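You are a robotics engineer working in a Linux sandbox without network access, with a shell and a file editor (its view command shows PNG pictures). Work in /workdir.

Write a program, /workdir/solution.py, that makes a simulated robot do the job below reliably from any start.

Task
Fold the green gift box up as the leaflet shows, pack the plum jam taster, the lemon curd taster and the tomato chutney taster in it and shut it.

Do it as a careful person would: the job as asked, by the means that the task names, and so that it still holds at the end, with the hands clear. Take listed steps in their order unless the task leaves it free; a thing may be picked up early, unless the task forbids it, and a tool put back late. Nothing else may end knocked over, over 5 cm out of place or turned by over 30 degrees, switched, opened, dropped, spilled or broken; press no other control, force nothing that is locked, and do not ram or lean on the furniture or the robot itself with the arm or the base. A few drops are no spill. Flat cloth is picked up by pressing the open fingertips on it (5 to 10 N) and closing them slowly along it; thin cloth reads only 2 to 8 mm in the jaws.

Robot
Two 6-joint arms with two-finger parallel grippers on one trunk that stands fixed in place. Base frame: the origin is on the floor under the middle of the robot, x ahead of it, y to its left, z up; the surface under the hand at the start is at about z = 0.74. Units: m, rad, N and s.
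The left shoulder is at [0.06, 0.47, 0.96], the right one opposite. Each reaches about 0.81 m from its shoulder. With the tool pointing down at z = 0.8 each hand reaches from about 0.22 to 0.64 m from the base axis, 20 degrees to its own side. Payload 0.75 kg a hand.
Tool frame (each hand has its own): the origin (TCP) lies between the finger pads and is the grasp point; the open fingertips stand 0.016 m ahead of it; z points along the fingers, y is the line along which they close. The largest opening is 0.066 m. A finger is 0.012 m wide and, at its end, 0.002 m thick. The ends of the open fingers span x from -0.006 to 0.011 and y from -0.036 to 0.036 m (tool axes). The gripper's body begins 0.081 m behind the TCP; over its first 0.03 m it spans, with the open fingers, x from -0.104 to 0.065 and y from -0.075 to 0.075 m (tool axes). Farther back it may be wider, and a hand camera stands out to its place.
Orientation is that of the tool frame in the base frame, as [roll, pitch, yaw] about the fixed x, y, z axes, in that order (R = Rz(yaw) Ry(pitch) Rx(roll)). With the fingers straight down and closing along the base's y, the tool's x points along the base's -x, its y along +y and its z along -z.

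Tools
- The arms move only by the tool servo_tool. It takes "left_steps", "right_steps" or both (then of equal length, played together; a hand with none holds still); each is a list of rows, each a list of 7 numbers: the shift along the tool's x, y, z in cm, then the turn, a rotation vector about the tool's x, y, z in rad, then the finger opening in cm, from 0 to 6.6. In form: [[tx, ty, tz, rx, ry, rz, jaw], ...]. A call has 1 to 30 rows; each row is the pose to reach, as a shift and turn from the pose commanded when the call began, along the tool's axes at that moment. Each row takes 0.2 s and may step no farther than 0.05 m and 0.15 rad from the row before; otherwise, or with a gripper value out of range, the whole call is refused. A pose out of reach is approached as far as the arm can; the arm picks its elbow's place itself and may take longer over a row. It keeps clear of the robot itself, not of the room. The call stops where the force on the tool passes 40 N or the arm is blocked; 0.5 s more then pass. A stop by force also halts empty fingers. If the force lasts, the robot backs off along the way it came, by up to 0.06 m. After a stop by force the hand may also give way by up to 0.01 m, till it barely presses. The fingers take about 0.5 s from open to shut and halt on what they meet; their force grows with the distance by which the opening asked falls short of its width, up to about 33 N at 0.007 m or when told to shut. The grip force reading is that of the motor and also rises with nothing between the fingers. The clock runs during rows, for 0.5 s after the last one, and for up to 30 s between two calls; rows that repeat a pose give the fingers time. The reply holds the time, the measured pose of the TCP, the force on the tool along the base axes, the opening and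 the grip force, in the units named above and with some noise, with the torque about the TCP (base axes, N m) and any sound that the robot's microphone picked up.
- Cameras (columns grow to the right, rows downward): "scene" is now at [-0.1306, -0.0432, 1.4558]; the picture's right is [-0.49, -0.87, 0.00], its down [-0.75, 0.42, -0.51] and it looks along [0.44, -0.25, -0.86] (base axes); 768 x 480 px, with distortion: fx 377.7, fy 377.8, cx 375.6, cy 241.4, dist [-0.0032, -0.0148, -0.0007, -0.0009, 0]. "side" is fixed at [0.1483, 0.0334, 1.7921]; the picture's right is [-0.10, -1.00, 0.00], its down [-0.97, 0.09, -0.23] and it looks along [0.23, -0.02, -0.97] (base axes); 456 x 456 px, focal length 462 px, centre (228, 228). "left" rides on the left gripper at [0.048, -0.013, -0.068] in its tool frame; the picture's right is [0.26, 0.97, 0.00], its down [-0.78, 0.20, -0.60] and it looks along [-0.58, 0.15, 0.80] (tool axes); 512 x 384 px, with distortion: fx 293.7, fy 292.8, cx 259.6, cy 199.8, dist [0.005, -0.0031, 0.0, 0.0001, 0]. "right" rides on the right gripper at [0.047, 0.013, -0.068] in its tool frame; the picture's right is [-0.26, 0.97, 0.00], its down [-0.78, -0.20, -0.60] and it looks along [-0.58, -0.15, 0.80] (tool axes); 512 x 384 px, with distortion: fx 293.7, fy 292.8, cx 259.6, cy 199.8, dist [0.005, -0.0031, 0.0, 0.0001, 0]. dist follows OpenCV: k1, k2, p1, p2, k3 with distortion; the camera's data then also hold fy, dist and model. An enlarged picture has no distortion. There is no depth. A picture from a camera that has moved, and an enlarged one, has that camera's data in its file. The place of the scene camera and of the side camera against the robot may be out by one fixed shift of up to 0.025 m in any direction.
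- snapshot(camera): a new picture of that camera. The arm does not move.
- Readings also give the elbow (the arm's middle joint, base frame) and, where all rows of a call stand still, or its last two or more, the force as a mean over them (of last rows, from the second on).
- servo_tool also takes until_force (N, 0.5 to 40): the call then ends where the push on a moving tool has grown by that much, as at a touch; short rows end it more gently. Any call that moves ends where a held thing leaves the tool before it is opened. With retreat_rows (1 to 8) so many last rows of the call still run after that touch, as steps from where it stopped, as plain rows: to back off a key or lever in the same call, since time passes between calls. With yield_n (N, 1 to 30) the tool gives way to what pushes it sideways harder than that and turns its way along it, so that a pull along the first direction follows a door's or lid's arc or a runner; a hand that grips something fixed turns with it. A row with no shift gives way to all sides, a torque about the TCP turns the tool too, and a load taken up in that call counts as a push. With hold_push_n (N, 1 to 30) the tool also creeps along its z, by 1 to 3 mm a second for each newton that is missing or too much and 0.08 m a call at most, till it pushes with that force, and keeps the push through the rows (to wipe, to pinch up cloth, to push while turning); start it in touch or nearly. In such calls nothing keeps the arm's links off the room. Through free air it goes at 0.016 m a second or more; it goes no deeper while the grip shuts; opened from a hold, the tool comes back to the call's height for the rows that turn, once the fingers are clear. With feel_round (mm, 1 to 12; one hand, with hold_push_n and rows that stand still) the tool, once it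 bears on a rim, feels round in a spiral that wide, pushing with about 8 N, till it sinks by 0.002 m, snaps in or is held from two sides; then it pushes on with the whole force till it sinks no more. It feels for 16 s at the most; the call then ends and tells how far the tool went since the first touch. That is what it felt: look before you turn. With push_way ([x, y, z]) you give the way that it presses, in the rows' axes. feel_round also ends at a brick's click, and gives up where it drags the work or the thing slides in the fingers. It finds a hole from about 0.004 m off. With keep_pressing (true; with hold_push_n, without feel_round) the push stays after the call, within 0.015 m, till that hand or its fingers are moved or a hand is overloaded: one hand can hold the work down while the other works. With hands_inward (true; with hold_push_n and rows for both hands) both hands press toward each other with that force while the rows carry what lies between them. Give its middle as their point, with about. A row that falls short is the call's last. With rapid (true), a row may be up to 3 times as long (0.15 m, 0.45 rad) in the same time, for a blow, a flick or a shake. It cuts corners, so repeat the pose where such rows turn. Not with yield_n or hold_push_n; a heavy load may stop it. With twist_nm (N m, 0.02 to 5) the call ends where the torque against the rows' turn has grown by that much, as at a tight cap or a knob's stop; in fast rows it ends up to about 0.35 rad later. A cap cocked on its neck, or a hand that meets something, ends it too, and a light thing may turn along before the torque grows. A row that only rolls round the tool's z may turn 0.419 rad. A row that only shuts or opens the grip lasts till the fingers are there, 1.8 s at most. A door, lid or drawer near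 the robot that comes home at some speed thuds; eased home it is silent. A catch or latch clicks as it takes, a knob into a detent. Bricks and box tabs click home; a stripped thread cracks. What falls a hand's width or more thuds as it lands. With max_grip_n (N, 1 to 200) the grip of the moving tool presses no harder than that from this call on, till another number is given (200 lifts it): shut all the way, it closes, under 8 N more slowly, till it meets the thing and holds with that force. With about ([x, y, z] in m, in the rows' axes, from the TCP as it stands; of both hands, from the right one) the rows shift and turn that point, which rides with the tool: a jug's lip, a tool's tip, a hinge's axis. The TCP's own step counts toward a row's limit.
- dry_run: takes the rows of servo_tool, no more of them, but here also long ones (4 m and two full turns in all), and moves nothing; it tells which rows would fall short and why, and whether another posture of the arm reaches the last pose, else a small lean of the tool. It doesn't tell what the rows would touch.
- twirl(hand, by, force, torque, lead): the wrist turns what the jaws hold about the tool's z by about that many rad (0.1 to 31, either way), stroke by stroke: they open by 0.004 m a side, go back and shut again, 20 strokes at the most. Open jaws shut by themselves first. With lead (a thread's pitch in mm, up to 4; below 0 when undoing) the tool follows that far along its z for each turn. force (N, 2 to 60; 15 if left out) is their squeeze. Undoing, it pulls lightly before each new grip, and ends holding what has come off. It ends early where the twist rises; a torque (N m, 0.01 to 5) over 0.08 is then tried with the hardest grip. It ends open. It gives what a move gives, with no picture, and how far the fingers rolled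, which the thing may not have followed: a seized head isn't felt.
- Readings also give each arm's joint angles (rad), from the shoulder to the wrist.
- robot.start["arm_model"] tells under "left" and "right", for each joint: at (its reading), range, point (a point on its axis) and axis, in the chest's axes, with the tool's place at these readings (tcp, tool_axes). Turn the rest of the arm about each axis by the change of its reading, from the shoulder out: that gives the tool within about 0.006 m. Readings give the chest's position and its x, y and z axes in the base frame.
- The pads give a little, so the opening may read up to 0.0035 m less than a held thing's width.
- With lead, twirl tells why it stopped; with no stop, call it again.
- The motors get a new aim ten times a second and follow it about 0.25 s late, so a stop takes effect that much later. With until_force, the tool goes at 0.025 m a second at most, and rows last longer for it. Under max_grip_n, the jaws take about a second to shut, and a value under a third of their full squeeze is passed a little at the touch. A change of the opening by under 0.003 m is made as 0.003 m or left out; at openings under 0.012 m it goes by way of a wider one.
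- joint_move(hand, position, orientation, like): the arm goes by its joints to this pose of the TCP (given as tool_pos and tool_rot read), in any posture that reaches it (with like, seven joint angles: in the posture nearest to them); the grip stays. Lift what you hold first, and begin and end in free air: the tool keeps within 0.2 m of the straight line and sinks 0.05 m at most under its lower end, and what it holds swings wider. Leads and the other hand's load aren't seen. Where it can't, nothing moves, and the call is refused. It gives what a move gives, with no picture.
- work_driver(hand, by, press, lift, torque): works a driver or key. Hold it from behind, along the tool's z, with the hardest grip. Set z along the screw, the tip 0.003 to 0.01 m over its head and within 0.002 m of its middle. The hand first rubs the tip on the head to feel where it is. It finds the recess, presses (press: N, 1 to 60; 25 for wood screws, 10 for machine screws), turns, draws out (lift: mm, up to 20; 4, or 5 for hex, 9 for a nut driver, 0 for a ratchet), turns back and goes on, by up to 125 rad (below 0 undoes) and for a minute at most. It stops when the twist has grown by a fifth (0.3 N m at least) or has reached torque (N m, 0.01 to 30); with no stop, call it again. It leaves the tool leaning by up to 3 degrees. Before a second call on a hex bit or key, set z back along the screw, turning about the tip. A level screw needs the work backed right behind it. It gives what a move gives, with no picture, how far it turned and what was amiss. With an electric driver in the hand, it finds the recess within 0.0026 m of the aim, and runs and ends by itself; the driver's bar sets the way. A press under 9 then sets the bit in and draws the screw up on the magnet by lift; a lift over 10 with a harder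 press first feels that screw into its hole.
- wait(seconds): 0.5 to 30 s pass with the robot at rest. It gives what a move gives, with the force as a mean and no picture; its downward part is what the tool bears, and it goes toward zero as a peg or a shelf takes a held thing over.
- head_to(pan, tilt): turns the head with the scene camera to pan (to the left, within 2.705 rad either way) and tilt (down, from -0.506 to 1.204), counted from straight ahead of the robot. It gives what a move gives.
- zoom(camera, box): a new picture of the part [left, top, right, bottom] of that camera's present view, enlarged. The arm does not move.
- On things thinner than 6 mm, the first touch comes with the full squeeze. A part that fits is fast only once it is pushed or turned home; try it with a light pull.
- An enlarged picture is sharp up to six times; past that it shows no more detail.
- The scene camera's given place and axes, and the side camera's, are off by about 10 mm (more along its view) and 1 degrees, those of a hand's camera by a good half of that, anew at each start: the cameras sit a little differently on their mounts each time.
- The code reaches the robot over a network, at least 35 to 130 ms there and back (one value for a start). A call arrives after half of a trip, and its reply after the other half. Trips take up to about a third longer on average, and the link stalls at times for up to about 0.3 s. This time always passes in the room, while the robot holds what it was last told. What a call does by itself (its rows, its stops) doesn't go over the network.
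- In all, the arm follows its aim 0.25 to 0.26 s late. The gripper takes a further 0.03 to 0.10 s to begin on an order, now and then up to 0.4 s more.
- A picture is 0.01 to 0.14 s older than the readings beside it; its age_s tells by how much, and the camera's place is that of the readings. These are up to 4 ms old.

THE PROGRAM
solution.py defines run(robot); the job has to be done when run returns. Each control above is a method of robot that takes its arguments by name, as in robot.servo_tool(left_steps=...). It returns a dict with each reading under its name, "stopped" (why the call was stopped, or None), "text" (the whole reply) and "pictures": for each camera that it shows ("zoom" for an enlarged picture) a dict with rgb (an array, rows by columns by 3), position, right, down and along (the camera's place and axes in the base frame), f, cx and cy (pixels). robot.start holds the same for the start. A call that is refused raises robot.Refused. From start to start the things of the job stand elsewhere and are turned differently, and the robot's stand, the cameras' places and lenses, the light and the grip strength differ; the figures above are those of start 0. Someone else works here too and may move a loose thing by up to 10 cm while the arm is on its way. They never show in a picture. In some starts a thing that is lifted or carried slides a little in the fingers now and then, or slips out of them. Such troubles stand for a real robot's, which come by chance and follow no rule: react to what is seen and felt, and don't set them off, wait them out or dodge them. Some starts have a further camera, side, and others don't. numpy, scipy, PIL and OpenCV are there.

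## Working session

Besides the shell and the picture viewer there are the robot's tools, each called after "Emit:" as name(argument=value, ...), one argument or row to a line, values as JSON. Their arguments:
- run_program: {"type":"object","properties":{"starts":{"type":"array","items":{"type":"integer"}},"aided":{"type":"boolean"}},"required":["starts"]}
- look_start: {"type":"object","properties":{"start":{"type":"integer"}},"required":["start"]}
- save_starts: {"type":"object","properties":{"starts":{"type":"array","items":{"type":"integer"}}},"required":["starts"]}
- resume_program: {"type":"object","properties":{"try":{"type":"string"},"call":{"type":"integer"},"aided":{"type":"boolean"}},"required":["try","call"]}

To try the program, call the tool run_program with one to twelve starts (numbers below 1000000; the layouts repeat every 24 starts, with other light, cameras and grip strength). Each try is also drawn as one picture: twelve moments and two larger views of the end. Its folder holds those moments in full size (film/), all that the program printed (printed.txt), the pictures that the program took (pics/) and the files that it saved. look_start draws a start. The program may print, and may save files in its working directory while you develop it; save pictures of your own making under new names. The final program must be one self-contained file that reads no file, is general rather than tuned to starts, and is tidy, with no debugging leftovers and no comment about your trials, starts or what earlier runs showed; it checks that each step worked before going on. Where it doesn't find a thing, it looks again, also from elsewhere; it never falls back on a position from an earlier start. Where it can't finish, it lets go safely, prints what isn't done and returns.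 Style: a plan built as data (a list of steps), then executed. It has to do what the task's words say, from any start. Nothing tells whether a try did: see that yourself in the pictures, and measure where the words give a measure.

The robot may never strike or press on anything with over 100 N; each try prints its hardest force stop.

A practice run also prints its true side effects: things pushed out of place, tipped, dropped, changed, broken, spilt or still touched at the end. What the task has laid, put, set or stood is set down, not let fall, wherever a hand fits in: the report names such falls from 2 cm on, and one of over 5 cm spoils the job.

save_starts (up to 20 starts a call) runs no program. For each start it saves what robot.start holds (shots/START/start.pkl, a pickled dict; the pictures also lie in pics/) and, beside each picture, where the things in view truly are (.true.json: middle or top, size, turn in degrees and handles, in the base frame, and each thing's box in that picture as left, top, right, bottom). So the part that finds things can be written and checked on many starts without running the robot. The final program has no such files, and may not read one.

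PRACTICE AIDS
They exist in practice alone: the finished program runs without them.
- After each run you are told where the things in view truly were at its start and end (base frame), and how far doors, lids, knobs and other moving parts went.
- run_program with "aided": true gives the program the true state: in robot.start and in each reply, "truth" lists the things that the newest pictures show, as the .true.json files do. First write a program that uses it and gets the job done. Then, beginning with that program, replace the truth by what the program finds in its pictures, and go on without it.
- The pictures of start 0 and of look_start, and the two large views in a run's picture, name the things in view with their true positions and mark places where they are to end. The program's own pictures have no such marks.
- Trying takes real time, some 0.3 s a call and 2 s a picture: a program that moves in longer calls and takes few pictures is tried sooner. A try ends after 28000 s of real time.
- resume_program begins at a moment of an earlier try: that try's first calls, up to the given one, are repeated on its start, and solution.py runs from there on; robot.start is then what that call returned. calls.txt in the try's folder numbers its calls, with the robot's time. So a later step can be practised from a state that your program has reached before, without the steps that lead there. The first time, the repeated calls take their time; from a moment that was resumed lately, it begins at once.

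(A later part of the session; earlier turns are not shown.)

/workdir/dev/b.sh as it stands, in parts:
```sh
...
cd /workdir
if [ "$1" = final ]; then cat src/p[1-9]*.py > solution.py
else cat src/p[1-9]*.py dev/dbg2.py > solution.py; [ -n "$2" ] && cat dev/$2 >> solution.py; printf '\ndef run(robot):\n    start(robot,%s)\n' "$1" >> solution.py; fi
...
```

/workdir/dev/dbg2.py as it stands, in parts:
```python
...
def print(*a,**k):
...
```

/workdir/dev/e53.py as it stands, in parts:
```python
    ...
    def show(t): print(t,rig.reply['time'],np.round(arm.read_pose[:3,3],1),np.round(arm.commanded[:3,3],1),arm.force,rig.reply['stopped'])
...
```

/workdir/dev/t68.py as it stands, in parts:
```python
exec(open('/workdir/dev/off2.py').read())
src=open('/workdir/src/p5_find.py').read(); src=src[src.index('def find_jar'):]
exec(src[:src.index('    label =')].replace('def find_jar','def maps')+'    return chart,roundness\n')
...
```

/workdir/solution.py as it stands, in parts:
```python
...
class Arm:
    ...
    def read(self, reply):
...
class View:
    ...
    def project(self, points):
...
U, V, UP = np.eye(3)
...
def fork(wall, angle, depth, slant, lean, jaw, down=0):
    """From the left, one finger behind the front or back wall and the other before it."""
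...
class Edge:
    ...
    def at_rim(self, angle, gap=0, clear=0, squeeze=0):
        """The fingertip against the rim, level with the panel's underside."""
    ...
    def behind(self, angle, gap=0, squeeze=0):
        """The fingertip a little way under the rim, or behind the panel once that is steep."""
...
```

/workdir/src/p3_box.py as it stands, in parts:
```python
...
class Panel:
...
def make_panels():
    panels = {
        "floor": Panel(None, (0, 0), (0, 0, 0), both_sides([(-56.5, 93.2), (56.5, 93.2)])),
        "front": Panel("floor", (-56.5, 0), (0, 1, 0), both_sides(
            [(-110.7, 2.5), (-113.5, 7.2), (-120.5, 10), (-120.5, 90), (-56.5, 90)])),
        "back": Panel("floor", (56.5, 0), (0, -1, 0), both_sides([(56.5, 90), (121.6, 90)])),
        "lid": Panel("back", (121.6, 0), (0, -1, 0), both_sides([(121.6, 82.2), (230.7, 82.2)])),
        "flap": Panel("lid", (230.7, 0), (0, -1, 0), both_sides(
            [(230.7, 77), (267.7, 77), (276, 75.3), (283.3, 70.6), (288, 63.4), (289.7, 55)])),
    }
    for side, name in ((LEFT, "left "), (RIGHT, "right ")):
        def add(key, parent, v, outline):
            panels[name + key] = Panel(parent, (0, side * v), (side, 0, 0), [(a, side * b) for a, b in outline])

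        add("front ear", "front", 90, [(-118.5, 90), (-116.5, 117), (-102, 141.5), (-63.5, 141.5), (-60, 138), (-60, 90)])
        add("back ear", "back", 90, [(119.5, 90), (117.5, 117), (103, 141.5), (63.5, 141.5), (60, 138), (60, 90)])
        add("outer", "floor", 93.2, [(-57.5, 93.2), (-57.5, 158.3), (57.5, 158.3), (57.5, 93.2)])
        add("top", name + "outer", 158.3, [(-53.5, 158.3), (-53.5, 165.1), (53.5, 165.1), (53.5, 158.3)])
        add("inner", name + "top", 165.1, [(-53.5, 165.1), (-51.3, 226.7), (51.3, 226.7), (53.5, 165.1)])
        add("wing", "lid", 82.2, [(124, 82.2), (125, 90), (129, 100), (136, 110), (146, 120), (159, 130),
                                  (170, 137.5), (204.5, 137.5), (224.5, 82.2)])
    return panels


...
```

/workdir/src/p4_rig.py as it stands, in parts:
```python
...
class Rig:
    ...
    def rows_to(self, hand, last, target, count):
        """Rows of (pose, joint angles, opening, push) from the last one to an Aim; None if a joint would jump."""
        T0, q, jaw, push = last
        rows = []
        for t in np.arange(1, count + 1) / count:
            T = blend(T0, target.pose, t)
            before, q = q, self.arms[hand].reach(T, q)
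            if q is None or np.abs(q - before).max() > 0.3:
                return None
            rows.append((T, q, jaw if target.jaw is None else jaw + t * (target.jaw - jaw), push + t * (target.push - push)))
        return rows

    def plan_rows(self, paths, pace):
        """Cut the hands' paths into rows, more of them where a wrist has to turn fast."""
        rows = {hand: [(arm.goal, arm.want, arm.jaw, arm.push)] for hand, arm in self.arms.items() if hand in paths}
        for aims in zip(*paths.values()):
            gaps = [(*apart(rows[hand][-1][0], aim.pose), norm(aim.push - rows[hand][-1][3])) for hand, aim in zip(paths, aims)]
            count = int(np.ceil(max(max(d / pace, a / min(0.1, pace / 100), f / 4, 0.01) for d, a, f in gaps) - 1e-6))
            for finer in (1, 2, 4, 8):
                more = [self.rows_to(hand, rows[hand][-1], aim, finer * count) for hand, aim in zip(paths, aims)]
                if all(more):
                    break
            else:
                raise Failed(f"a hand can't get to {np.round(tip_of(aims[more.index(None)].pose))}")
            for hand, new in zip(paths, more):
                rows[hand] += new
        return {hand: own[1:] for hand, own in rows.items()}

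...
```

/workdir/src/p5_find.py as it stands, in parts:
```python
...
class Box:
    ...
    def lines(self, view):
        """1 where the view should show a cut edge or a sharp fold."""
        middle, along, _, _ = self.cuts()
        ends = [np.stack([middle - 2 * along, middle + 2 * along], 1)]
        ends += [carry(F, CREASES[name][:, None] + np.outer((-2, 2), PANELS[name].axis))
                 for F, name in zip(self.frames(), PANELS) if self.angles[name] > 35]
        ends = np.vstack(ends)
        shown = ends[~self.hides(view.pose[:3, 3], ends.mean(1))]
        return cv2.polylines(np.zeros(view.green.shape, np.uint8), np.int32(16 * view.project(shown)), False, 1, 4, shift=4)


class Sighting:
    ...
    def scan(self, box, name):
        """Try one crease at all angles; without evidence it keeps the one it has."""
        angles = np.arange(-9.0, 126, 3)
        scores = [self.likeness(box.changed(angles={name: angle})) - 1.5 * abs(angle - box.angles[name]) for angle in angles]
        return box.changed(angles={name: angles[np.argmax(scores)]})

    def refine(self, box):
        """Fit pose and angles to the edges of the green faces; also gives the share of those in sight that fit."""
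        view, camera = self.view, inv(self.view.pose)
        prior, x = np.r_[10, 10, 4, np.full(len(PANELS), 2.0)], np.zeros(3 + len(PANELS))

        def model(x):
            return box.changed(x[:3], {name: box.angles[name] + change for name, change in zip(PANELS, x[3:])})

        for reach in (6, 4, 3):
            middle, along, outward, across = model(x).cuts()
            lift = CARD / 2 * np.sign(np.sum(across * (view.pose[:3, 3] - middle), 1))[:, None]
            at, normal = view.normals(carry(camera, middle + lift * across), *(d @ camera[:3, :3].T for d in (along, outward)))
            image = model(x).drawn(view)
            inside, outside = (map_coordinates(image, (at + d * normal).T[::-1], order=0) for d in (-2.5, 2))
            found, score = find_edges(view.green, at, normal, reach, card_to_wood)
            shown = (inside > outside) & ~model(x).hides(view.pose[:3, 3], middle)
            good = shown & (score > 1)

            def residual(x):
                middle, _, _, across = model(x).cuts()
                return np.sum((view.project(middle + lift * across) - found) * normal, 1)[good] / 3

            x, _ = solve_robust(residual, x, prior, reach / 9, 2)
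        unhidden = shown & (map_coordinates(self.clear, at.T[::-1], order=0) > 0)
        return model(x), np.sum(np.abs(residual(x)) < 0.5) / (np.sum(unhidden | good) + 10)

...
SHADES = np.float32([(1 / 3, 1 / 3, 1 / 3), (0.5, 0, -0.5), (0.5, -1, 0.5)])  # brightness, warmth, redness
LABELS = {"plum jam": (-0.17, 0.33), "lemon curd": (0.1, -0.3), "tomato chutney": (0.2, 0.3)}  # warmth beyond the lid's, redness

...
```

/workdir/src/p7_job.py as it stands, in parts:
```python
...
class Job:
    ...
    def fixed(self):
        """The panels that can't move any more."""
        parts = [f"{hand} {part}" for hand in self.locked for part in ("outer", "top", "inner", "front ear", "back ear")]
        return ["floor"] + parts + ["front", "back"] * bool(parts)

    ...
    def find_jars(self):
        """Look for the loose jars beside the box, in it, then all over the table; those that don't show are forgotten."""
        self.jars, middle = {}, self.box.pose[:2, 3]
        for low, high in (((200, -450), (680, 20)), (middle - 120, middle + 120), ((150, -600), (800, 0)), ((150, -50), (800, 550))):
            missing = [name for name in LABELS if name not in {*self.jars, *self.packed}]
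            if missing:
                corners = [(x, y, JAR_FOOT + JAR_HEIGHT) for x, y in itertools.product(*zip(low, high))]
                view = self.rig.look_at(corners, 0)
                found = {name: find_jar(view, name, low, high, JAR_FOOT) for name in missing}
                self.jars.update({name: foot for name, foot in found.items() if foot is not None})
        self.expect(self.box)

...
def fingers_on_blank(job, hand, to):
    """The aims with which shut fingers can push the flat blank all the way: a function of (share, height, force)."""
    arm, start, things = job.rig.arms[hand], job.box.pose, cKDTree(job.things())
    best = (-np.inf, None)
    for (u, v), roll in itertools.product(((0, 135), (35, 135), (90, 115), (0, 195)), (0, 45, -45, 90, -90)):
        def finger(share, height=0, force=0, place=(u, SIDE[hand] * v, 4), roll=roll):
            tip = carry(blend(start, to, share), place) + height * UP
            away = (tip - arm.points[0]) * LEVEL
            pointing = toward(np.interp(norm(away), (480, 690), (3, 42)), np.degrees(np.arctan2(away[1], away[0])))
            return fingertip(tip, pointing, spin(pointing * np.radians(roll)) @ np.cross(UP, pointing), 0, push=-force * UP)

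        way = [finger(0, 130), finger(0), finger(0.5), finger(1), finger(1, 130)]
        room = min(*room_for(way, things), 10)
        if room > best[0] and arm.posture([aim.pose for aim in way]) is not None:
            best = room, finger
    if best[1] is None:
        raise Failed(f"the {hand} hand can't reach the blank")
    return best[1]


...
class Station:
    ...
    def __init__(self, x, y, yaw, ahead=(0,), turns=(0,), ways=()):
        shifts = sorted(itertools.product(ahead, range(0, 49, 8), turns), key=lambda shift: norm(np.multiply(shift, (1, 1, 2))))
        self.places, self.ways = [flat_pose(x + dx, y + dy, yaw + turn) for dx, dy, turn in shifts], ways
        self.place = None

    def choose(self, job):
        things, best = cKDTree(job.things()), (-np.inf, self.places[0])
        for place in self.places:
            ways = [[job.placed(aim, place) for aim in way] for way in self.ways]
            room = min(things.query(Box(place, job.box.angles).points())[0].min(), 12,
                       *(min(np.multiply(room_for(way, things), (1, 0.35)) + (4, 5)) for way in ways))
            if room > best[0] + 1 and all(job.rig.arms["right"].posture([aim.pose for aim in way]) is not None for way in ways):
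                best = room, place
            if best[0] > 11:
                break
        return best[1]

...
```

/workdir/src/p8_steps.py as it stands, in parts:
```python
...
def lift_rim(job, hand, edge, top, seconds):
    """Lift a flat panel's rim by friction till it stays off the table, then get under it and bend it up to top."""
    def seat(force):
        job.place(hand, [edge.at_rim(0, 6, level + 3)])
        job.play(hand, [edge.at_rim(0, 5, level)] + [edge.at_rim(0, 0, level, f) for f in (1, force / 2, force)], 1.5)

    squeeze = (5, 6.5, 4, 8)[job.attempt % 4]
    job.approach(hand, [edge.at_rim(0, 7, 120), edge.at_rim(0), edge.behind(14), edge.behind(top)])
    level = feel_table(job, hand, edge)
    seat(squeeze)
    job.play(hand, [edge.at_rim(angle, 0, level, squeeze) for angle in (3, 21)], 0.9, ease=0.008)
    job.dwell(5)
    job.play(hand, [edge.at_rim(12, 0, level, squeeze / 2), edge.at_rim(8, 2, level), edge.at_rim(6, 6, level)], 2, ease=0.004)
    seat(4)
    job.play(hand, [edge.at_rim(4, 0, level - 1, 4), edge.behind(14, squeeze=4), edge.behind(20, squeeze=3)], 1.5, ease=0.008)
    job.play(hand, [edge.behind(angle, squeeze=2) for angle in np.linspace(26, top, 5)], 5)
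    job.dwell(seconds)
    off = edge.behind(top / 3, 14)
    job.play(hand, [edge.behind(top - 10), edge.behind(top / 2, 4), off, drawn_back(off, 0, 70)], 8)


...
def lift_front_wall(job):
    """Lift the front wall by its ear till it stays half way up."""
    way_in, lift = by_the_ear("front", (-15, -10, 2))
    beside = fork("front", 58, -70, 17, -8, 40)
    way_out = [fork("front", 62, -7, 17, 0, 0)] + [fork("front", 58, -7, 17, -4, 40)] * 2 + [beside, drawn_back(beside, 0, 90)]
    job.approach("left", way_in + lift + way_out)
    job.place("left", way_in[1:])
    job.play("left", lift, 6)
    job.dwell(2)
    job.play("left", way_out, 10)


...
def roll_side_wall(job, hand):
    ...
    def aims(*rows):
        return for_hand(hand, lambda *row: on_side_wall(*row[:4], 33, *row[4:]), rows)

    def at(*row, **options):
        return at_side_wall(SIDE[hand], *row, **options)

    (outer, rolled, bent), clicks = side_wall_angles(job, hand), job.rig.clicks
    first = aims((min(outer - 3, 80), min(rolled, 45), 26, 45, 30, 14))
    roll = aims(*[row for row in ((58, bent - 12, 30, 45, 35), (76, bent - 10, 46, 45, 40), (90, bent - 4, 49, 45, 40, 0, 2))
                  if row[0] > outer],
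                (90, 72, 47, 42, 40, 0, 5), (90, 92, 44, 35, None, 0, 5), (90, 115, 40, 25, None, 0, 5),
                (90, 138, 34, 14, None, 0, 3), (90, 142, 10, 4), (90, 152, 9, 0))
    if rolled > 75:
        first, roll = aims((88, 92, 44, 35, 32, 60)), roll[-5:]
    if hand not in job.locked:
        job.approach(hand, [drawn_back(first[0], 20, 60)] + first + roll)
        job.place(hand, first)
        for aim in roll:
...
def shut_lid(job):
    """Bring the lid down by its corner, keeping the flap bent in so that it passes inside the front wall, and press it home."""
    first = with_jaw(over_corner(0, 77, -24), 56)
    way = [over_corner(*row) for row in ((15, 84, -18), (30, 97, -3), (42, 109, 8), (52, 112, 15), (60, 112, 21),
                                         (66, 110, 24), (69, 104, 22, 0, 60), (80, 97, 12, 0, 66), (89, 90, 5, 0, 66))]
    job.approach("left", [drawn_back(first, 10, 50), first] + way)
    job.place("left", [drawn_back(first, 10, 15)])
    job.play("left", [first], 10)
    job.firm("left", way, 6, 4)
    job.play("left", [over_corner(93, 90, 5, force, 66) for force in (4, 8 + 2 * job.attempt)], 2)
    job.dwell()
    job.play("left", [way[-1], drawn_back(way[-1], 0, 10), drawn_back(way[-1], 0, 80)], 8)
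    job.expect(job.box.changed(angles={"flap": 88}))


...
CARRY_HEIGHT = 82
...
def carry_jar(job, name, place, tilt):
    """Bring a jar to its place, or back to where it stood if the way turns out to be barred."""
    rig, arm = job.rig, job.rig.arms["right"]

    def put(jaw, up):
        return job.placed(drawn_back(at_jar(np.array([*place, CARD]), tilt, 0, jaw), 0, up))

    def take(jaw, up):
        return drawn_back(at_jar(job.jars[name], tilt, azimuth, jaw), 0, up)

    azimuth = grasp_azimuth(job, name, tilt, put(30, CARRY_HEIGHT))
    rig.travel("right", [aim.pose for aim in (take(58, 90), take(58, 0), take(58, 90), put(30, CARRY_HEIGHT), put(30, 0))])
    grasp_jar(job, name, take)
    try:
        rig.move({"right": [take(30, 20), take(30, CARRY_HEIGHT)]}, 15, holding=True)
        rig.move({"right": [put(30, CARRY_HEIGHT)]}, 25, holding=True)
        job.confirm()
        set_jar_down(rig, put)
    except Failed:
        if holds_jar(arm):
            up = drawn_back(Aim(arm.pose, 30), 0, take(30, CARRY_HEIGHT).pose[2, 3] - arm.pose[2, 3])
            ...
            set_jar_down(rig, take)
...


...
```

```bash
cd /workdir && cp -r src old/src_before_wrap && python3 - <<'E'
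import ast,glob
def tree():
    t=ast.parse(''.join(open(f).read() for f in sorted(glob.glob('src/p[1-9]*.py'))))
    for n in ast.walk(t):
        if isinstance(n,(ast.FunctionDef,ast.ClassDef)) and ast.get_docstring(n): n.body=n.body[1:] or [ast.Pass()]
    return ast.dump(t)
a=tree()
def rep(f,*pairs):
    s=open(f).read()
    for o,n in pairs:
        assert s.count(o)==1,(f,o)
        s=s.replace(o,n)
    open(f,'w').write(s)
rep('src/p3_box.py',('''add("front ear", "front", 90, [(-118.5''','''add("front ear", "front", 90,
            [(-118.5'''))
rep('src/p4_rig.py',('''(target.jaw - jaw), push + t''','''(target.jaw - jaw),
                         push + t'''),
 ('''rows[hand][-1][3])) for hand, aim''','''rows[hand][-1][3]))
                    for hand, aim'''))
rep('src/p5_find.py',('''np.int32(16 * view.project(shown)), False, 1, 4, shift=4)''','''np.int32(16 * view.project(shown)),
                             False, 1, 4, shift=4)'''),
 ('''box.angles[name]) for angle in angles]''','''box.angles[name])
                  for angle in angles]'''),
 ('''middle + lift * across), *(d @''','''middle + lift * across),
                                      *(d @'''),
 ('''LABELS = {"plum jam": (-0.17, 0.33), "lemon curd": (0.1, -0.3), "tomato chutney": (0.2, 0.3)}  # warmth beyond the lid's, redness''',
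  '''# Each label's warmth beyond that of its lid, and its redness.
LABELS = {"plum jam": (-0.17, 0.33), "lemon curd": (0.1, -0.3), "tomato chutney": (0.2, 0.3)}'''))
rep('src/p7_job.py',('''for hand in self.locked for part in''','''for hand in self.locked
                 for part in'''),
 ('''"""Look for the loose jars beside the box, in it, then all over the table; those that don't show are forgotten."""''',
  '''"""Look for the loose jars beside the box, in it, then all over the table; forget those that don't show."""'''),
 ('''(middle - 120, middle + 120), ((150''','''(middle - 120, middle + 120),
                          ((150'''),
 ('''np.cross(UP, pointing), 0, push=-force * UP)''','''np.cross(UP, pointing), 0,
                             push=-force * UP)'''),
 ('''range(0, 49, 8), turns), key=''','''range(0, 49, 8), turns),
                        key='''),
 ('''for aim in way]) is not None for way in ways):''','''for aim in way]) is not None
                                          for way in ways):'''))
rep('src/p8_steps.py',('''edge.at_rim(6, 6, level)], 2, ease=0.004)''','''edge.at_rim(6, 6, level)],
             2, ease=0.004)'''),
 ('''edge.behind(20, squeeze=3)], 1.5, ease=0.008)''','''edge.behind(20, squeeze=3)],
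             1.5, ease=0.008)'''),
 ('''way_out = [fork("front", 62, -7, 17, 0, 0)] + [fork("front", 58, -7, 17, -4, 40)] * 2 + [beside,''','''way_out = [fork("front", 62, -7, 17, 0, 0)] + [fork("front", 58, -7, 17, -4, 40)] * 2 + [
        beside,'''),
 ('''(76, bent - 10, 46, 45, 40), (90, bent - 4, 49, 45, 40, 0, 2))
                  if row[0] > outer],''','''(76, bent - 10, 46, 45, 40),
                                  (90, bent - 4, 49, 45, 40, 0, 2)) if row[0] > outer],'''),
 ('''"""Bring the lid down by its corner, keeping the flap bent in so that it passes inside the front wall, and press it home."""''',
  '''"""Bring the lid down by its corner, with the flap bent in to pass inside the front wall, and press it home."""'''),
 ('''take(58, 90), put(30, CARRY_HEIGHT), put(30, 0))])''','''take(58, 90),
                                              put(30, CARRY_HEIGHT), put(30, 0))])'''))
print('same behaviour:',a==tree())
E
dev/b.sh final; awk 'length>120' solution.py; python3 -m pyflakes solution.py 2>&1 | head; grep -nE "truth|open\(|pickle|import " solution.py
```

```text
same behaviour: True
2141 solution.py
python3.13: No module named pyflakes
1:import itertools
2:import re
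4:import cv2
5:import numpy as np
6:from scipy.ndimage import map_coordinates
7:from scipy.sparse.csgraph import shortest_path
8:from scipy.spatial import cKDTree
9:from scipy.spatial.transform import Rotation
```

Emit:
run_program(
  starts=[119,97,99,105,106,107,108,109,110,111,112,117],
)

```text
start 119: the program ran to its end; ended at 1474 s after 984 calls; force stops 0; side effects: none; picture: runs/105_start119/film.png
truly, at the start (base frame, m): green gift box middle [0.353, 0.077, 0.741], turned -74.0 degrees; plum jam taster middle [0.374, -0.285, 0.764], turned -74.0 degrees; green gift box inside top [0.357, 0.078, 0.743], turned -74.0 degrees; lemon curd taster middle [0.434, -0.267, 0.764], turned -74.0 degrees; tomato chutney taster middle [0.495, -0.25, 0.764], turned -74.0 degrees; taster tray middle [0.434, -0.267, 0.746], turned -74.0 degrees; green gift box front wall middle [0.267, 0.053, 0.741], turned to 0.0 degrees (shut 90.0, open 0.0); green gift box right inner wall middle [0.405, -0.113, 0.741], turned to 0.0 degrees (shut 90.0, open 0.0); green gift box left front ear middle [0.237, 0.164, 0.741], turned to -0.0 degrees (shut 90.0, open 0.0); green gift box right wall top middle [0.396, -0.079, 0.741], turned to 0.0 degrees (shut 90.0, open 0.0); green gift box left outer wall middle [0.319, 0.198, 0.741], turned to -0.0 degrees (shut 90.0, open 0.0); green gift box right front ear middle [0.299, -0.057, 0.741], turned to -0.0 degrees (shut 90.0, open 0.0); green gift box right outer wall middle [0.386, -0.044, 0.741], turned to -0.0 degrees (shut 90.0, open 0.0); green gift box back wall middle [0.439, 0.101, 0.741], turned to -0.0 degrees (shut 90.0, open 0.0); green gift box left wall top middle [0.309, 0.233, 0.741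], turned to 0.0 degrees (shut 90.0, open 0.0); green gift box left back ear middle [0.406, 0.211, 0.741], turned to 0.0 degrees (shut 90.0, open 0.0)
truly, at the end (base frame, m): green gift box middle [0.343, 0.094, 0.741], turned -91.0 degrees; plum jam taster middle [0.37, 0.092, 0.762], turned -75.0 degrees; green gift box inside top [0.347, 0.094, 0.743], turned -91.0 degrees; lemon curd taster middle [0.33, 0.126, 0.762], turned -74.0 degrees; tomato chutney taster middle [0.328, 0.062, 0.762], turned -70.0 degrees; green gift box left wall top middle [0.344, 0.185, 0.807], turned to 89.7 degrees (shut 90.0, open 0.0); taster tray middle [0.434, -0.267, 0.746], turned -74.0 degrees; green gift box left outer wall middle [0.345, 0.188, 0.774], turned to 89.6 degrees (shut 90.0, open 0.0); green gift box left front ear middle [0.313, 0.185, 0.773], turned to 89.5 degrees (shut 90.0, open 0.0); green gift box left inner wall middle [0.344, 0.181, 0.775], turned to 89.7 degrees (shut 90.0, open 0.0); green gift box left lid wing middle [0.345, 0.173, 0.781], turned to 98.5 degrees (shut 90.0, open 0.0); green gift box left back ear middle [0.375, 0.184, 0.772], turned to 89.5 degrees (shut 90.0, open 0.0)
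truly, parts that move: green gift box front wall turns from 90 (shut) to 0 (open) degrees: 0 at the start, 0 to 145.8 on the way, 89.4 at the end; green gift box right inner wall turns from 90 (shut) to 0 (open) degrees: 0 at the start, -0.1 to 107.9 on the way, 85.7 at the end; green gift box left front ear turns from 90 (shut) to 0 (open) degrees: -0 at the start, -26.3 to 157.3 on the way, 89.5 at the end; green gift box right wall top turns from 90 (shut) to 0 (open) degrees: 0 at the start, 0 to 99.6 on the way, 93.7 at the end; green gift box left outer wall turns from 90 (shut) to 0 (open) degrees: -0 at the start, -0 to 90.5 on the way, 89.6 at the end; green gift box right front ear turns from 90 (shut) to 0 (open) degrees: -0 at the start, -25.9 to 156.2 on the way, 89.5 at the end; green gift box right outer wall turns from 90 (shut) to 0 (open) degrees: -0 at the start, -0 to 90.4 on the way, 89.6 at the end; green gift box back wall turns from 90 (shut) to 0 (open) degrees: -0 at the start, -0 to 131.5 on the way, 91 at the end
The box is packed and shut.

start 97: the program ran to its end; ended at 1552 s after 992 calls; force stops 0; side effects: none; picture: runs/105_start97/film.png
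truly, at the start (base frame, m): green gift box middle [0.363, 0.147, 0.741], turned -58.0 degrees; plum jam taster middle [0.5, -0.157, 0.764], turned 157.0 degrees; green gift box inside top [0.367, 0.149, 0.743], turned -58.0 degrees; lemon curd taster middle [0.475, -0.215, 0.764], turned 157.0 degrees; tomato chutney taster middle [0.45, -0.273, 0.764], turned 157.0 degrees; green gift box front wall middle [0.288, 0.101, 0.741], turned to 0.0 degrees (shut 90.0, open 0.0); green gift box right front ear middle [0.349, 0.003, 0.741], turned to -0.0 degrees (shut 90.0, open 0.0); green gift box right outer wall middle [0.429, 0.04, 0.741], turned to -0.0 degrees (shut 90.0, open 0.0); taster tray middle [0.475, -0.215, 0.746], turned 157.0 degrees; green gift box left front ear middle [0.228, 0.199, 0.741], turned to -0.0 degrees (shut 90.0, open 0.0); green gift box back wall middle [0.439, 0.194, 0.741], turned to -0.0 degrees (shut 90.0, open 0.0); green gift box left outer wall middle [0.297, 0.254, 0.741], turned to -0.0 degrees (shut 90.0, open 0.0); green gift box right wall top middle [0.448, 0.009, 0.741], turned to 0.0 degrees (shut 90.0, open 0.0); green gift box right back ear middle [0.498, 0.095, 0.741], turned to 0.0 degrees (shut 90.0, open 0.0); green gift box left wall top middle [0.278, 0.285, 0.741], turned to 0.0 degrees (shut 90.0, open 0.0); green gift box right inner wall middle [0.466, -0.021, 0.741], turned to 0.0 degrees (shut 90.0, open 0.0)
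truly, at the end (base frame, m): green gift box middle [0.332, 0.102, 0.741], turned -89.0 degrees; plum jam taster middle [0.358, 0.103, 0.762], turned -157.0 degrees; green gift box inside top [0.336, 0.102, 0.743], turned -89.0 degrees; lemon curd taster middle [0.317, 0.133, 0.762], turned -154.0 degrees; tomato chutney taster middle [0.318, 0.07, 0.762], turned 161.0 degrees; green gift box left wall top middle [0.33, 0.192, 0.807], turned to 82.8 degrees (shut 90.0, open 0.0); green gift box left outer wall middle [0.33, 0.196, 0.774], turned to 89.6 degrees (shut 90.0, open 0.0); green gift box left lid wing middle [0.33, 0.181, 0.785], turned to 97.5 degrees (shut 90.0, open 0.0); green gift box left inner wall middle [0.33, 0.189, 0.775], turned to 96.5 degrees (shut 90.0, open 0.0); green gift box left front ear middle [0.298, 0.192, 0.773], turned to 89.5 degrees (shut 90.0, open 0.0); green gift box left back ear middle [0.361, 0.193, 0.772], turned to 89.5 degrees (shut 90.0, open 0.0)
truly, parts that move: green gift box front wall turns from 90 (shut) to 0 (open) degrees: 0 at the start, 0 to 147.2 on the way, 89.4 at the end; green gift box right front ear turns from 90 (shut) to 0 (open) degrees: -0 at the start, -28.1 to 156.4 on the way, 89.5 at the end; green gift box right outer wall turns from 90 (shut) to 0 (open) degrees: -0 at the start, -0 to 90.4 on the way, 89.6 at the end; green gift box left front ear turns from 90 (shut) to 0 (open) degrees: -0 at the start, -28.5 to 161.1 on the way, 89.5 at the end; green gift box back wall turns from 90 (shut) to 0 (open) degrees: -0 at the start, -0 to 134.1 on the way, 90.9 at the end; green gift box left outer wall turns from 90 (shut) to 0 (open) degrees: -0 at the start, -0 to 90.5 on the way, 89.6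 at the end; green gift box right wall top turns from 90 (shut) to 0 (open) degrees: 0 at the start, 0 to 99.4 on the way, 80.5 at the end; green gift box right back ear turns from 90 (shut) to 0 (open) degrees: 0 at the start, 0 to 145.9 on the way, 89.5 at the end
Could not shut the lid: the lid crease stands at 84 degrees.
The box is packed and shut.

start 99: the program ran to its end; ended at 1509 s after 964 calls; force stops 0; side effects: none; picture: runs/105_start99/film.png
truly, at the start (base frame, m): green gift box middle [0.287, 0.039, 0.741], turned -79.0 degrees; plum jam taster middle [0.383, -0.381, 0.764], turned -17.0 degrees; green gift box inside top [0.291, 0.039, 0.743], turned -79.0 degrees; lemon curd taster middle [0.401, -0.321, 0.764], turned -17.0 degrees; tomato chutney taster middle [0.419, -0.261, 0.764], turned -17.0 degrees; green gift box right outer wall middle [0.311, -0.085, 0.741], turned to -0.0 degrees (shut 90.0, open 0.0); green gift box front wall middle [0.2, 0.022, 0.741], turned to 0.0 degrees (shut 90.0, open 0.0); green gift box back wall middle [0.375, 0.055, 0.741], turned to -0.0 degrees (shut 90.0, open 0.0); green gift box right back ear middle [0.395, -0.058, 0.741], turned to 0.0 degrees (shut 90.0, open 0.0); green gift box right front ear middle [0.223, -0.091, 0.741], turned to -0.0 degrees (shut 90.0, open 0.0); green gift box right wall top middle [0.317, -0.12, 0.741], turned to 0.0 degrees (shut 90.0, open 0.0); green gift box right inner wall middle [0.324, -0.155, 0.741], turned to 0.0 degrees (shut 90.0, open 0.0); green gift box left outer wall middle [0.263, 0.162, 0.741], turned to -0.0 degrees (shut 90.0, open 0.0); taster tray middle [0.401, -0.321, 0.746], turned -17.0 degrees; green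 gift box left back ear middle [0.351, 0.168, 0.741], turned to 0.0 degrees (shut 90.0, open 0.0); green gift box left front ear middle [0.179, 0.135, 0.741], turned to -0.0 degrees (shut 90.0, open 0.0)
truly, at the end (base frame, m): green gift box middle [0.344, 0.093, 0.741], turned -90.0 degrees; plum jam taster middle [0.369, 0.094, 0.762], turned -20.0 degrees; green gift box inside top [0.348, 0.093, 0.743], turned -90.0 degrees; lemon curd taster middle [0.33, 0.126, 0.762], turned -5.0 degrees; tomato chutney taster middle [0.332, 0.062, 0.762], turned -13.0 degrees; taster tray middle [0.401, -0.321, 0.746], turned -17.0 degrees; green gift box left wall top middle [0.344, 0.184, 0.807], turned to 83.3 degrees (shut 90.0, open 0.0); green gift box left outer wall middle [0.344, 0.187, 0.774], turned to 89.6 degrees (shut 90.0, open 0.0); green gift box left front ear middle [0.312, 0.183, 0.773], turned to 89.5 degrees (shut 90.0, open 0.0); green gift box left inner wall middle [0.344, 0.18, 0.775], turned to 96.0 degrees (shut 90.0, open 0.0); green gift box left back ear middle [0.375, 0.184, 0.772], turned to 89.5 degrees (shut 90.0, open 0.0); green gift box left lid wing middle [0.345, 0.172, 0.781], turned to 98.9 degrees (shut 90.0, open 0.0)
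truly, parts that move: green gift box right outer wall turns from 90 (shut) to 0 (open) degrees: -0 at the start, -0 to 90.4 on the way, 89.6 at the end; green gift box front wall turns from 90 (shut) to 0 (open) degrees: 0 at the start, 0 to 147.9 on the way, 89.4 at the end; green gift box back wall turns from 90 (shut) to 0 (open) degrees: -0 at the start, -0 to 132.6 on the way, 91 at the end; green gift box right back ear turns from 90 (shut) to 0 (open) degrees: 0 at the start, 0 to 144.3 on the way, 89.5 at the end; green gift box right front ear turns from 90 (shut) to 0 (open) degrees: -0 at the start, -31.6 to 157.2 on the way, 89.6 at the end; green gift box right wall top turns from 90 (shut) to 0 (open) degrees: 0 at the start, 0 to 99.2 on the way, 93.6 at the end; green gift box right inner wall turns from 90 (shut) to 0 (open) degrees: 0 at the start, -0.1 to 108.5 on the way, 85.8 at the end; green gift box left outer wall turns from 90 (shut) to 0 (open) degrees: -0 at the start, -0 to 90.5 on the way, 89.6 at the end
Could not pack the lemon curd: the lemon curd is not under the hand.
The box is packed and shut.

start 105: the program ran to its end; ended at 1480 s after 988 calls; force stops 0; side effects: none; picture: runs/105_start105/film.png
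truly, at the start (base frame, m): green gift box middle [0.268, 0.207, 0.741], turned -104.0 degrees; plum jam taster middle [0.335, -0.226, 0.764], turned -89.0 degrees; green gift box inside top [0.272, 0.206, 0.743], turned -104.0 degrees; lemon curd taster middle [0.398, -0.225, 0.764], turned -89.0 degrees; tomato chutney taster middle [0.461, -0.224, 0.764], turned -89.0 degrees; green gift box right back ear middle [0.326, 0.075, 0.741], turned to 0.0 degrees (shut 90.0, open 0.0); green gift box back wall middle [0.355, 0.186, 0.741], turned to -0.0 degrees (shut 90.0, open 0.0); green gift box right outer wall middle [0.238, 0.085, 0.741], turned to -0.0 degrees (shut 90.0, open 0.0); green gift box right lid wing middle [0.414, 0.062, 0.741], turned to 0.0 degrees (shut 90.0, open 0.0); green gift box lid middle [0.439, 0.165, 0.741], turned to -0.0 degrees (shut 90.0, open 0.0); green gift box right wall top middle [0.229, 0.05, 0.741], turned to 0.0 degrees (shut 90.0, open 0.0); taster tray middle [0.398, -0.225, 0.746], turned -89.0 degrees; green gift box right inner wall middle [0.221, 0.016, 0.741], turned to 0.0 degrees (shut 90.0, open 0.0); green gift box right front ear middle [0.155, 0.117, 0.741], turned to -0.0 degrees (shut 90.0, open 0.0); green gift box front wall middle [0.182, 0.228, 0.741], turned to 0.0 degrees (shut 90.0, open 0.0); green gift box left back ear middle [0.381, 0.298, 0.741], turned to 0.0 degrees (shut 90.0, open 0.0)
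truly, at the end (base frame, m): green gift box middle [0.334, 0.097, 0.741], turned -90.0 degrees; plum jam taster middle [0.359, 0.099, 0.762], turned -100.0 degrees; green gift box inside top [0.338, 0.097, 0.743], turned -90.0 degrees; lemon curd taster middle [0.321, 0.129, 0.762], turned -95.0 degrees; tomato chutney taster middle [0.319, 0.067, 0.762], turned -90.0 degrees; green gift box left wall top middle [0.334, 0.188, 0.807], turned to 90.2 degrees (shut 90.0, open 0.0); green gift box left outer wall middle [0.334, 0.191, 0.774], turned to 89.6 degrees (shut 90.0, open 0.0); green gift box left front ear middle [0.303, 0.188, 0.773], turned to 89.5 degrees (shut 90.0, open 0.0); green gift box left lid wing middle [0.334, 0.176, 0.785], turned to 97.8 degrees (shut 90.0, open 0.0); green gift box left inner wall middle [0.334, 0.184, 0.775], turned to 89.1 degrees (shut 90.0, open 0.0); taster tray middle [0.398, -0.225, 0.746], turned -89.0 degrees; green gift box left back ear middle [0.365, 0.188, 0.772], turned to 89.5 degrees (shut 90.0, open 0.0)
truly, parts that move: green gift box right back ear turns from 90 (shut) to 0 (open) degrees: 0 at the start, 0 to 146.1 on the way, 89.5 at the end; green gift box back wall turns from 90 (shut) to 0 (open) degrees: -0 at the start, -0 to 132.1 on the way, 90.9 at the end; green gift box right outer wall turns from 90 (shut) to 0 (open) degrees: -0 at the start, -0 to 90.5 on the way, 89.6 at the end; green gift box right lid wing turns from 90 (shut) to 0 (open) degrees: 0 at the start, -2.7 to 166.3 on the way, 97.1 at the end; green gift box lid turns from 90 (shut) to 0 (open) degrees: -0 at the start, -2.7 to 91.5 on the way, 87.1 at the end; green gift box right wall top turns from 90 (shut) to 0 (open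) degrees: 0 at the start, 0 to 99.2 on the way, 89.1 at the end; green gift box right inner wall turns from 90 (shut) to 0 (open) degrees: 0 at the start, -0.1 to 109.5 on the way, 90.3 at the end; green gift box right front ear turns from 90 (shut) to 0 (open) degrees: -0 at the start, -29.2 to 159.4 on the way, 89.5 at the end
Could not shut the lid: the lid crease stands at 84 degrees.
The box is packed and shut.

start 106: the program ran to its end; ended at 1590 s after 999 calls; force stops 0; side effects: none; picture: runs/105_start106/film.png
truly, at the start (base frame, m): green gift box middle [0.32, 0.215, 0.741], turned -61.0 degrees; plum jam taster middle [0.262, -0.201, 0.764], turned -23.0 degrees; green gift box inside top [0.324, 0.217, 0.743], turned -61.0 degrees; lemon curd taster middle [0.287, -0.143, 0.764], turned -23.0 degrees; tomato chutney taster middle [0.312, -0.086, 0.764], turned -23.0 degrees; green gift box back wall middle [0.398, 0.258, 0.741], turned to -0.0 degrees (shut 90.0, open 0.0); green gift box right outer wall middle [0.381, 0.105, 0.741], turned to -0.0 degrees (shut 90.0, open 0.0); green gift box right back ear middle [0.453, 0.157, 0.741], turned to 0.0 degrees (shut 90.0, open 0.0); green gift box right wall top middle [0.399, 0.074, 0.741], turned to 0.0 degrees (shut 90.0, open 0.0); green gift box front wall middle [0.243, 0.172, 0.741], turned to 0.0 degrees (shut 90.0, open 0.0); green gift box right front ear middle [0.299, 0.072, 0.741], turned to -0.0 degrees (shut 90.0, open 0.0); green gift box lid middle [0.475, 0.301, 0.741], turned to -0.0 degrees (shut 90.0, open 0.0); green gift box right inner wall middle [0.416, 0.043, 0.741], turned to 0.0 degrees (shut 90.0, open 0.0); green gift box right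 lid wing middle [0.526, 0.208, 0.741], turned to 0.0 degrees (shut 90.0, open 0.0); green gift box left back ear middle [0.341, 0.358, 0.741], turned to 0.0 degrees (shut 90.0, open 0.0); green gift box left outer wall middle [0.259, 0.325, 0.741], turned to -0.0 degrees (shut 90.0, open 0.0)
truly, at the end (base frame, m): green gift box middle [0.339, 0.099, 0.741], turned -88.0 degrees; plum jam taster middle [0.368, 0.102, 0.762], turned 78.0 degrees; green gift box inside top [0.343, 0.099, 0.743], turned -88.0 degrees; lemon curd taster middle [0.323, 0.132, 0.762], turned 64.0 degrees; tomato chutney taster middle [0.33, 0.068, 0.762], turned -54.0 degrees; green gift box left wall top middle [0.336, 0.189, 0.807], turned to 89.0 degrees (shut 90.0, open 0.0); green gift box left outer wall middle [0.336, 0.193, 0.774], turned to 89.6 degrees (shut 90.0, open 0.0); green gift box left front ear middle [0.304, 0.188, 0.773], turned to 89.5 degrees (shut 90.0, open 0.0); green gift box left inner wall middle [0.336, 0.185, 0.775], turned to 90.3 degrees (shut 90.0, open 0.0); green gift box left back ear middle [0.367, 0.19, 0.772], turned to 89.5 degrees (shut 90.0, open 0.0); green gift box left lid wing middle [0.338, 0.179, 0.78], turned to 96.0 degrees (shut 90.0, open 0.0)
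truly, parts that move: green gift box back wall turns from 90 (shut) to 0 (open) degrees: -0 at the start, -0 to 133.3 on the way, 91 at the end; green gift box right outer wall turns from 90 (shut) to 0 (open) degrees: -0 at the start, -0 to 90.5 on the way, 89.6 at the end; green gift box right back ear turns from 90 (shut) to 0 (open) degrees: 0 at the start, 0 to 146.2 on the way, 89.5 at the end; green gift box right wall top turns from 90 (shut) to 0 (open) degrees: 0 at the start, 0 to 99.3 on the way, 93.5 at the end; green gift box front wall turns from 90 (shut) to 0 (open) degrees: 0 at the start, 0 to 148 on the way, 89.4 at the end; green gift box right front ear turns from 90 (shut) to 0 (open) degrees: -0 at the start, -31.9 to 156.8 on the way, 89.7 at the end; green gift box lid turns from 90 (shut) to 0 (open) degrees: -0 at the start, -2.4 to 91.5 on the way, 91.3 at the end; green gift box right inner wall turns from 90 (shut) to 0 (open) degrees: 0 at the start, -0.1 to 108.3 on the way, 85.8 at the end
Could not shut the lid: the lid crease stands at 85 degrees.
Could not shut the lid: the lid crease stands at 87 degrees.
The box is packed and shut.

start 107: the program ran to its end; ended at 1603 s after 1080 calls; force stops 0; side effects: none; picture: runs/105_start107/film.png
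truly, at the start (base frame, m): green gift box middle [0.306, 0.1, 0.741], turned -57.0 degrees; plum jam taster middle [0.467, -0.242, 0.764], turned 82.0 degrees; green gift box inside top [0.31, 0.102, 0.743], turned -57.0 degrees; lemon curd taster middle [0.405, -0.233, 0.764], turned 82.0 degrees; tomato chutney taster middle [0.343, -0.225, 0.764], turned 82.0 degrees; taster tray middle [0.405, -0.233, 0.746], turned 82.0 degrees; green gift box right inner wall middle [0.413, -0.066, 0.741], turned to 0.0 degrees (shut 90.0, open 0.0); green gift box right wall top middle [0.394, -0.036, 0.741], turned to 0.0 degrees (shut 90.0, open 0.0); green gift box front wall middle [0.232, 0.052, 0.741], turned to 0.0 degrees (shut 90.0, open 0.0); green gift box right front ear middle [0.295, -0.044, 0.741], turned to -0.0 degrees (shut 90.0, open 0.0); green gift box right outer wall middle [0.375, -0.006, 0.741], turned to -0.0 degrees (shut 90.0, open 0.0); green gift box back wall middle [0.381, 0.148, 0.741], turned to -0.0 degrees (shut 90.0, open 0.0); green gift box left outer wall middle [0.238, 0.206, 0.741], turned to -0.0 degrees (shut 90.0, open 0.0); green gift box right back ear middle [0.442, 0.05, 0.741], turned to 0.0 degrees (shut 90.0, open 0.0); green gift box left wall top middle [0.219, 0.236, 0.741], turned to 0.0 degrees (shut 90.0, open 0.0); green gift box left back ear middle [0.318, 0.244, 0.741], turned to 0.0 degrees (shut 90.0, open 0.0)
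truly, at the end (base frame, m): green gift box middle [0.341, 0.1, 0.741], turned -88.0 degrees; plum jam taster middle [0.368, 0.101, 0.762], turned 86.0 degrees; green gift box inside top [0.345, 0.1, 0.743], turned -88.0 degrees; lemon curd taster middle [0.324, 0.13, 0.762], turned 89.0 degrees; tomato chutney taster middle [0.332, 0.069, 0.762], turned 77.0 degrees; green gift box left wall top middle [0.337, 0.19, 0.807], turned to 88.3 degrees (shut 90.0, open 0.0); green gift box left lid wing middle [0.335, 0.178, 0.793], turned to 98.9 degrees (shut 90.0, open 0.0); green gift box left outer wall middle [0.337, 0.193, 0.774], turned to 89.6 degrees (shut 90.0, open 0.0); taster tray middle [0.405, -0.233, 0.746], turned 82.0 degrees; green gift box left front ear middle [0.306, 0.189, 0.773], turned to 89.5 degrees (shut 90.0, open 0.0); green gift box left inner wall middle [0.338, 0.186, 0.775], turned to 91.1 degrees (shut 90.0, open 0.0); green gift box left back ear middle [0.368, 0.191, 0.772], turned to 89.5 degrees (shut 90.0, open 0.0)
truly, parts that move: green gift box right inner wall turns from 90 (shut) to 0 (open) degrees: 0 at the start, -0.2 to 99.1 on the way, 85.7 at the end; green gift box right wall top turns from 90 (shut) to 0 (open) degrees: 0 at the start, -0.2 to 99.4 on the way, 93.6 at the end; green gift box front wall turns from 90 (shut) to 0 (open) degrees: 0 at the start, 0 to 147.3 on the way, 89.4 at the end; green gift box right front ear turns from 90 (shut) to 0 (open) degrees: -0 at the start, -28.7 to 155.1 on the way, 89.5 at the end; green gift box right outer wall turns from 90 (shut) to 0 (open) degrees: -0 at the start, -0 to 90.4 on the way, 89.6 at the end; green gift box back wall turns from 90 (shut) to 0 (open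) degrees: -0 at the start, -0 to 131.6 on the way, 90.9 at the end; green gift box left outer wall turns from 90 (shut) to 0 (open) degrees: -0 at the start, -0 to 90.5 on the way, 89.6 at the end; green gift box right back ear turns from 90 (shut) to 0 (open) degrees: 0 at the start, 0 to 146.3 on the way, 89.5 at the end
Could not lift the rim of the right side wall: the right inner crease stands at -6 degrees, the right top crease stands at 6 degrees, the right outer crease stands at -0 degrees.
Could not pack the lemon curd: the lemon curd is not under the hand.
The box is packed and shut.

start 108: the program ran to its end; ended at 1493 s after 959 calls; force stops 0; side effects: none; picture: runs/105_start108/film.png
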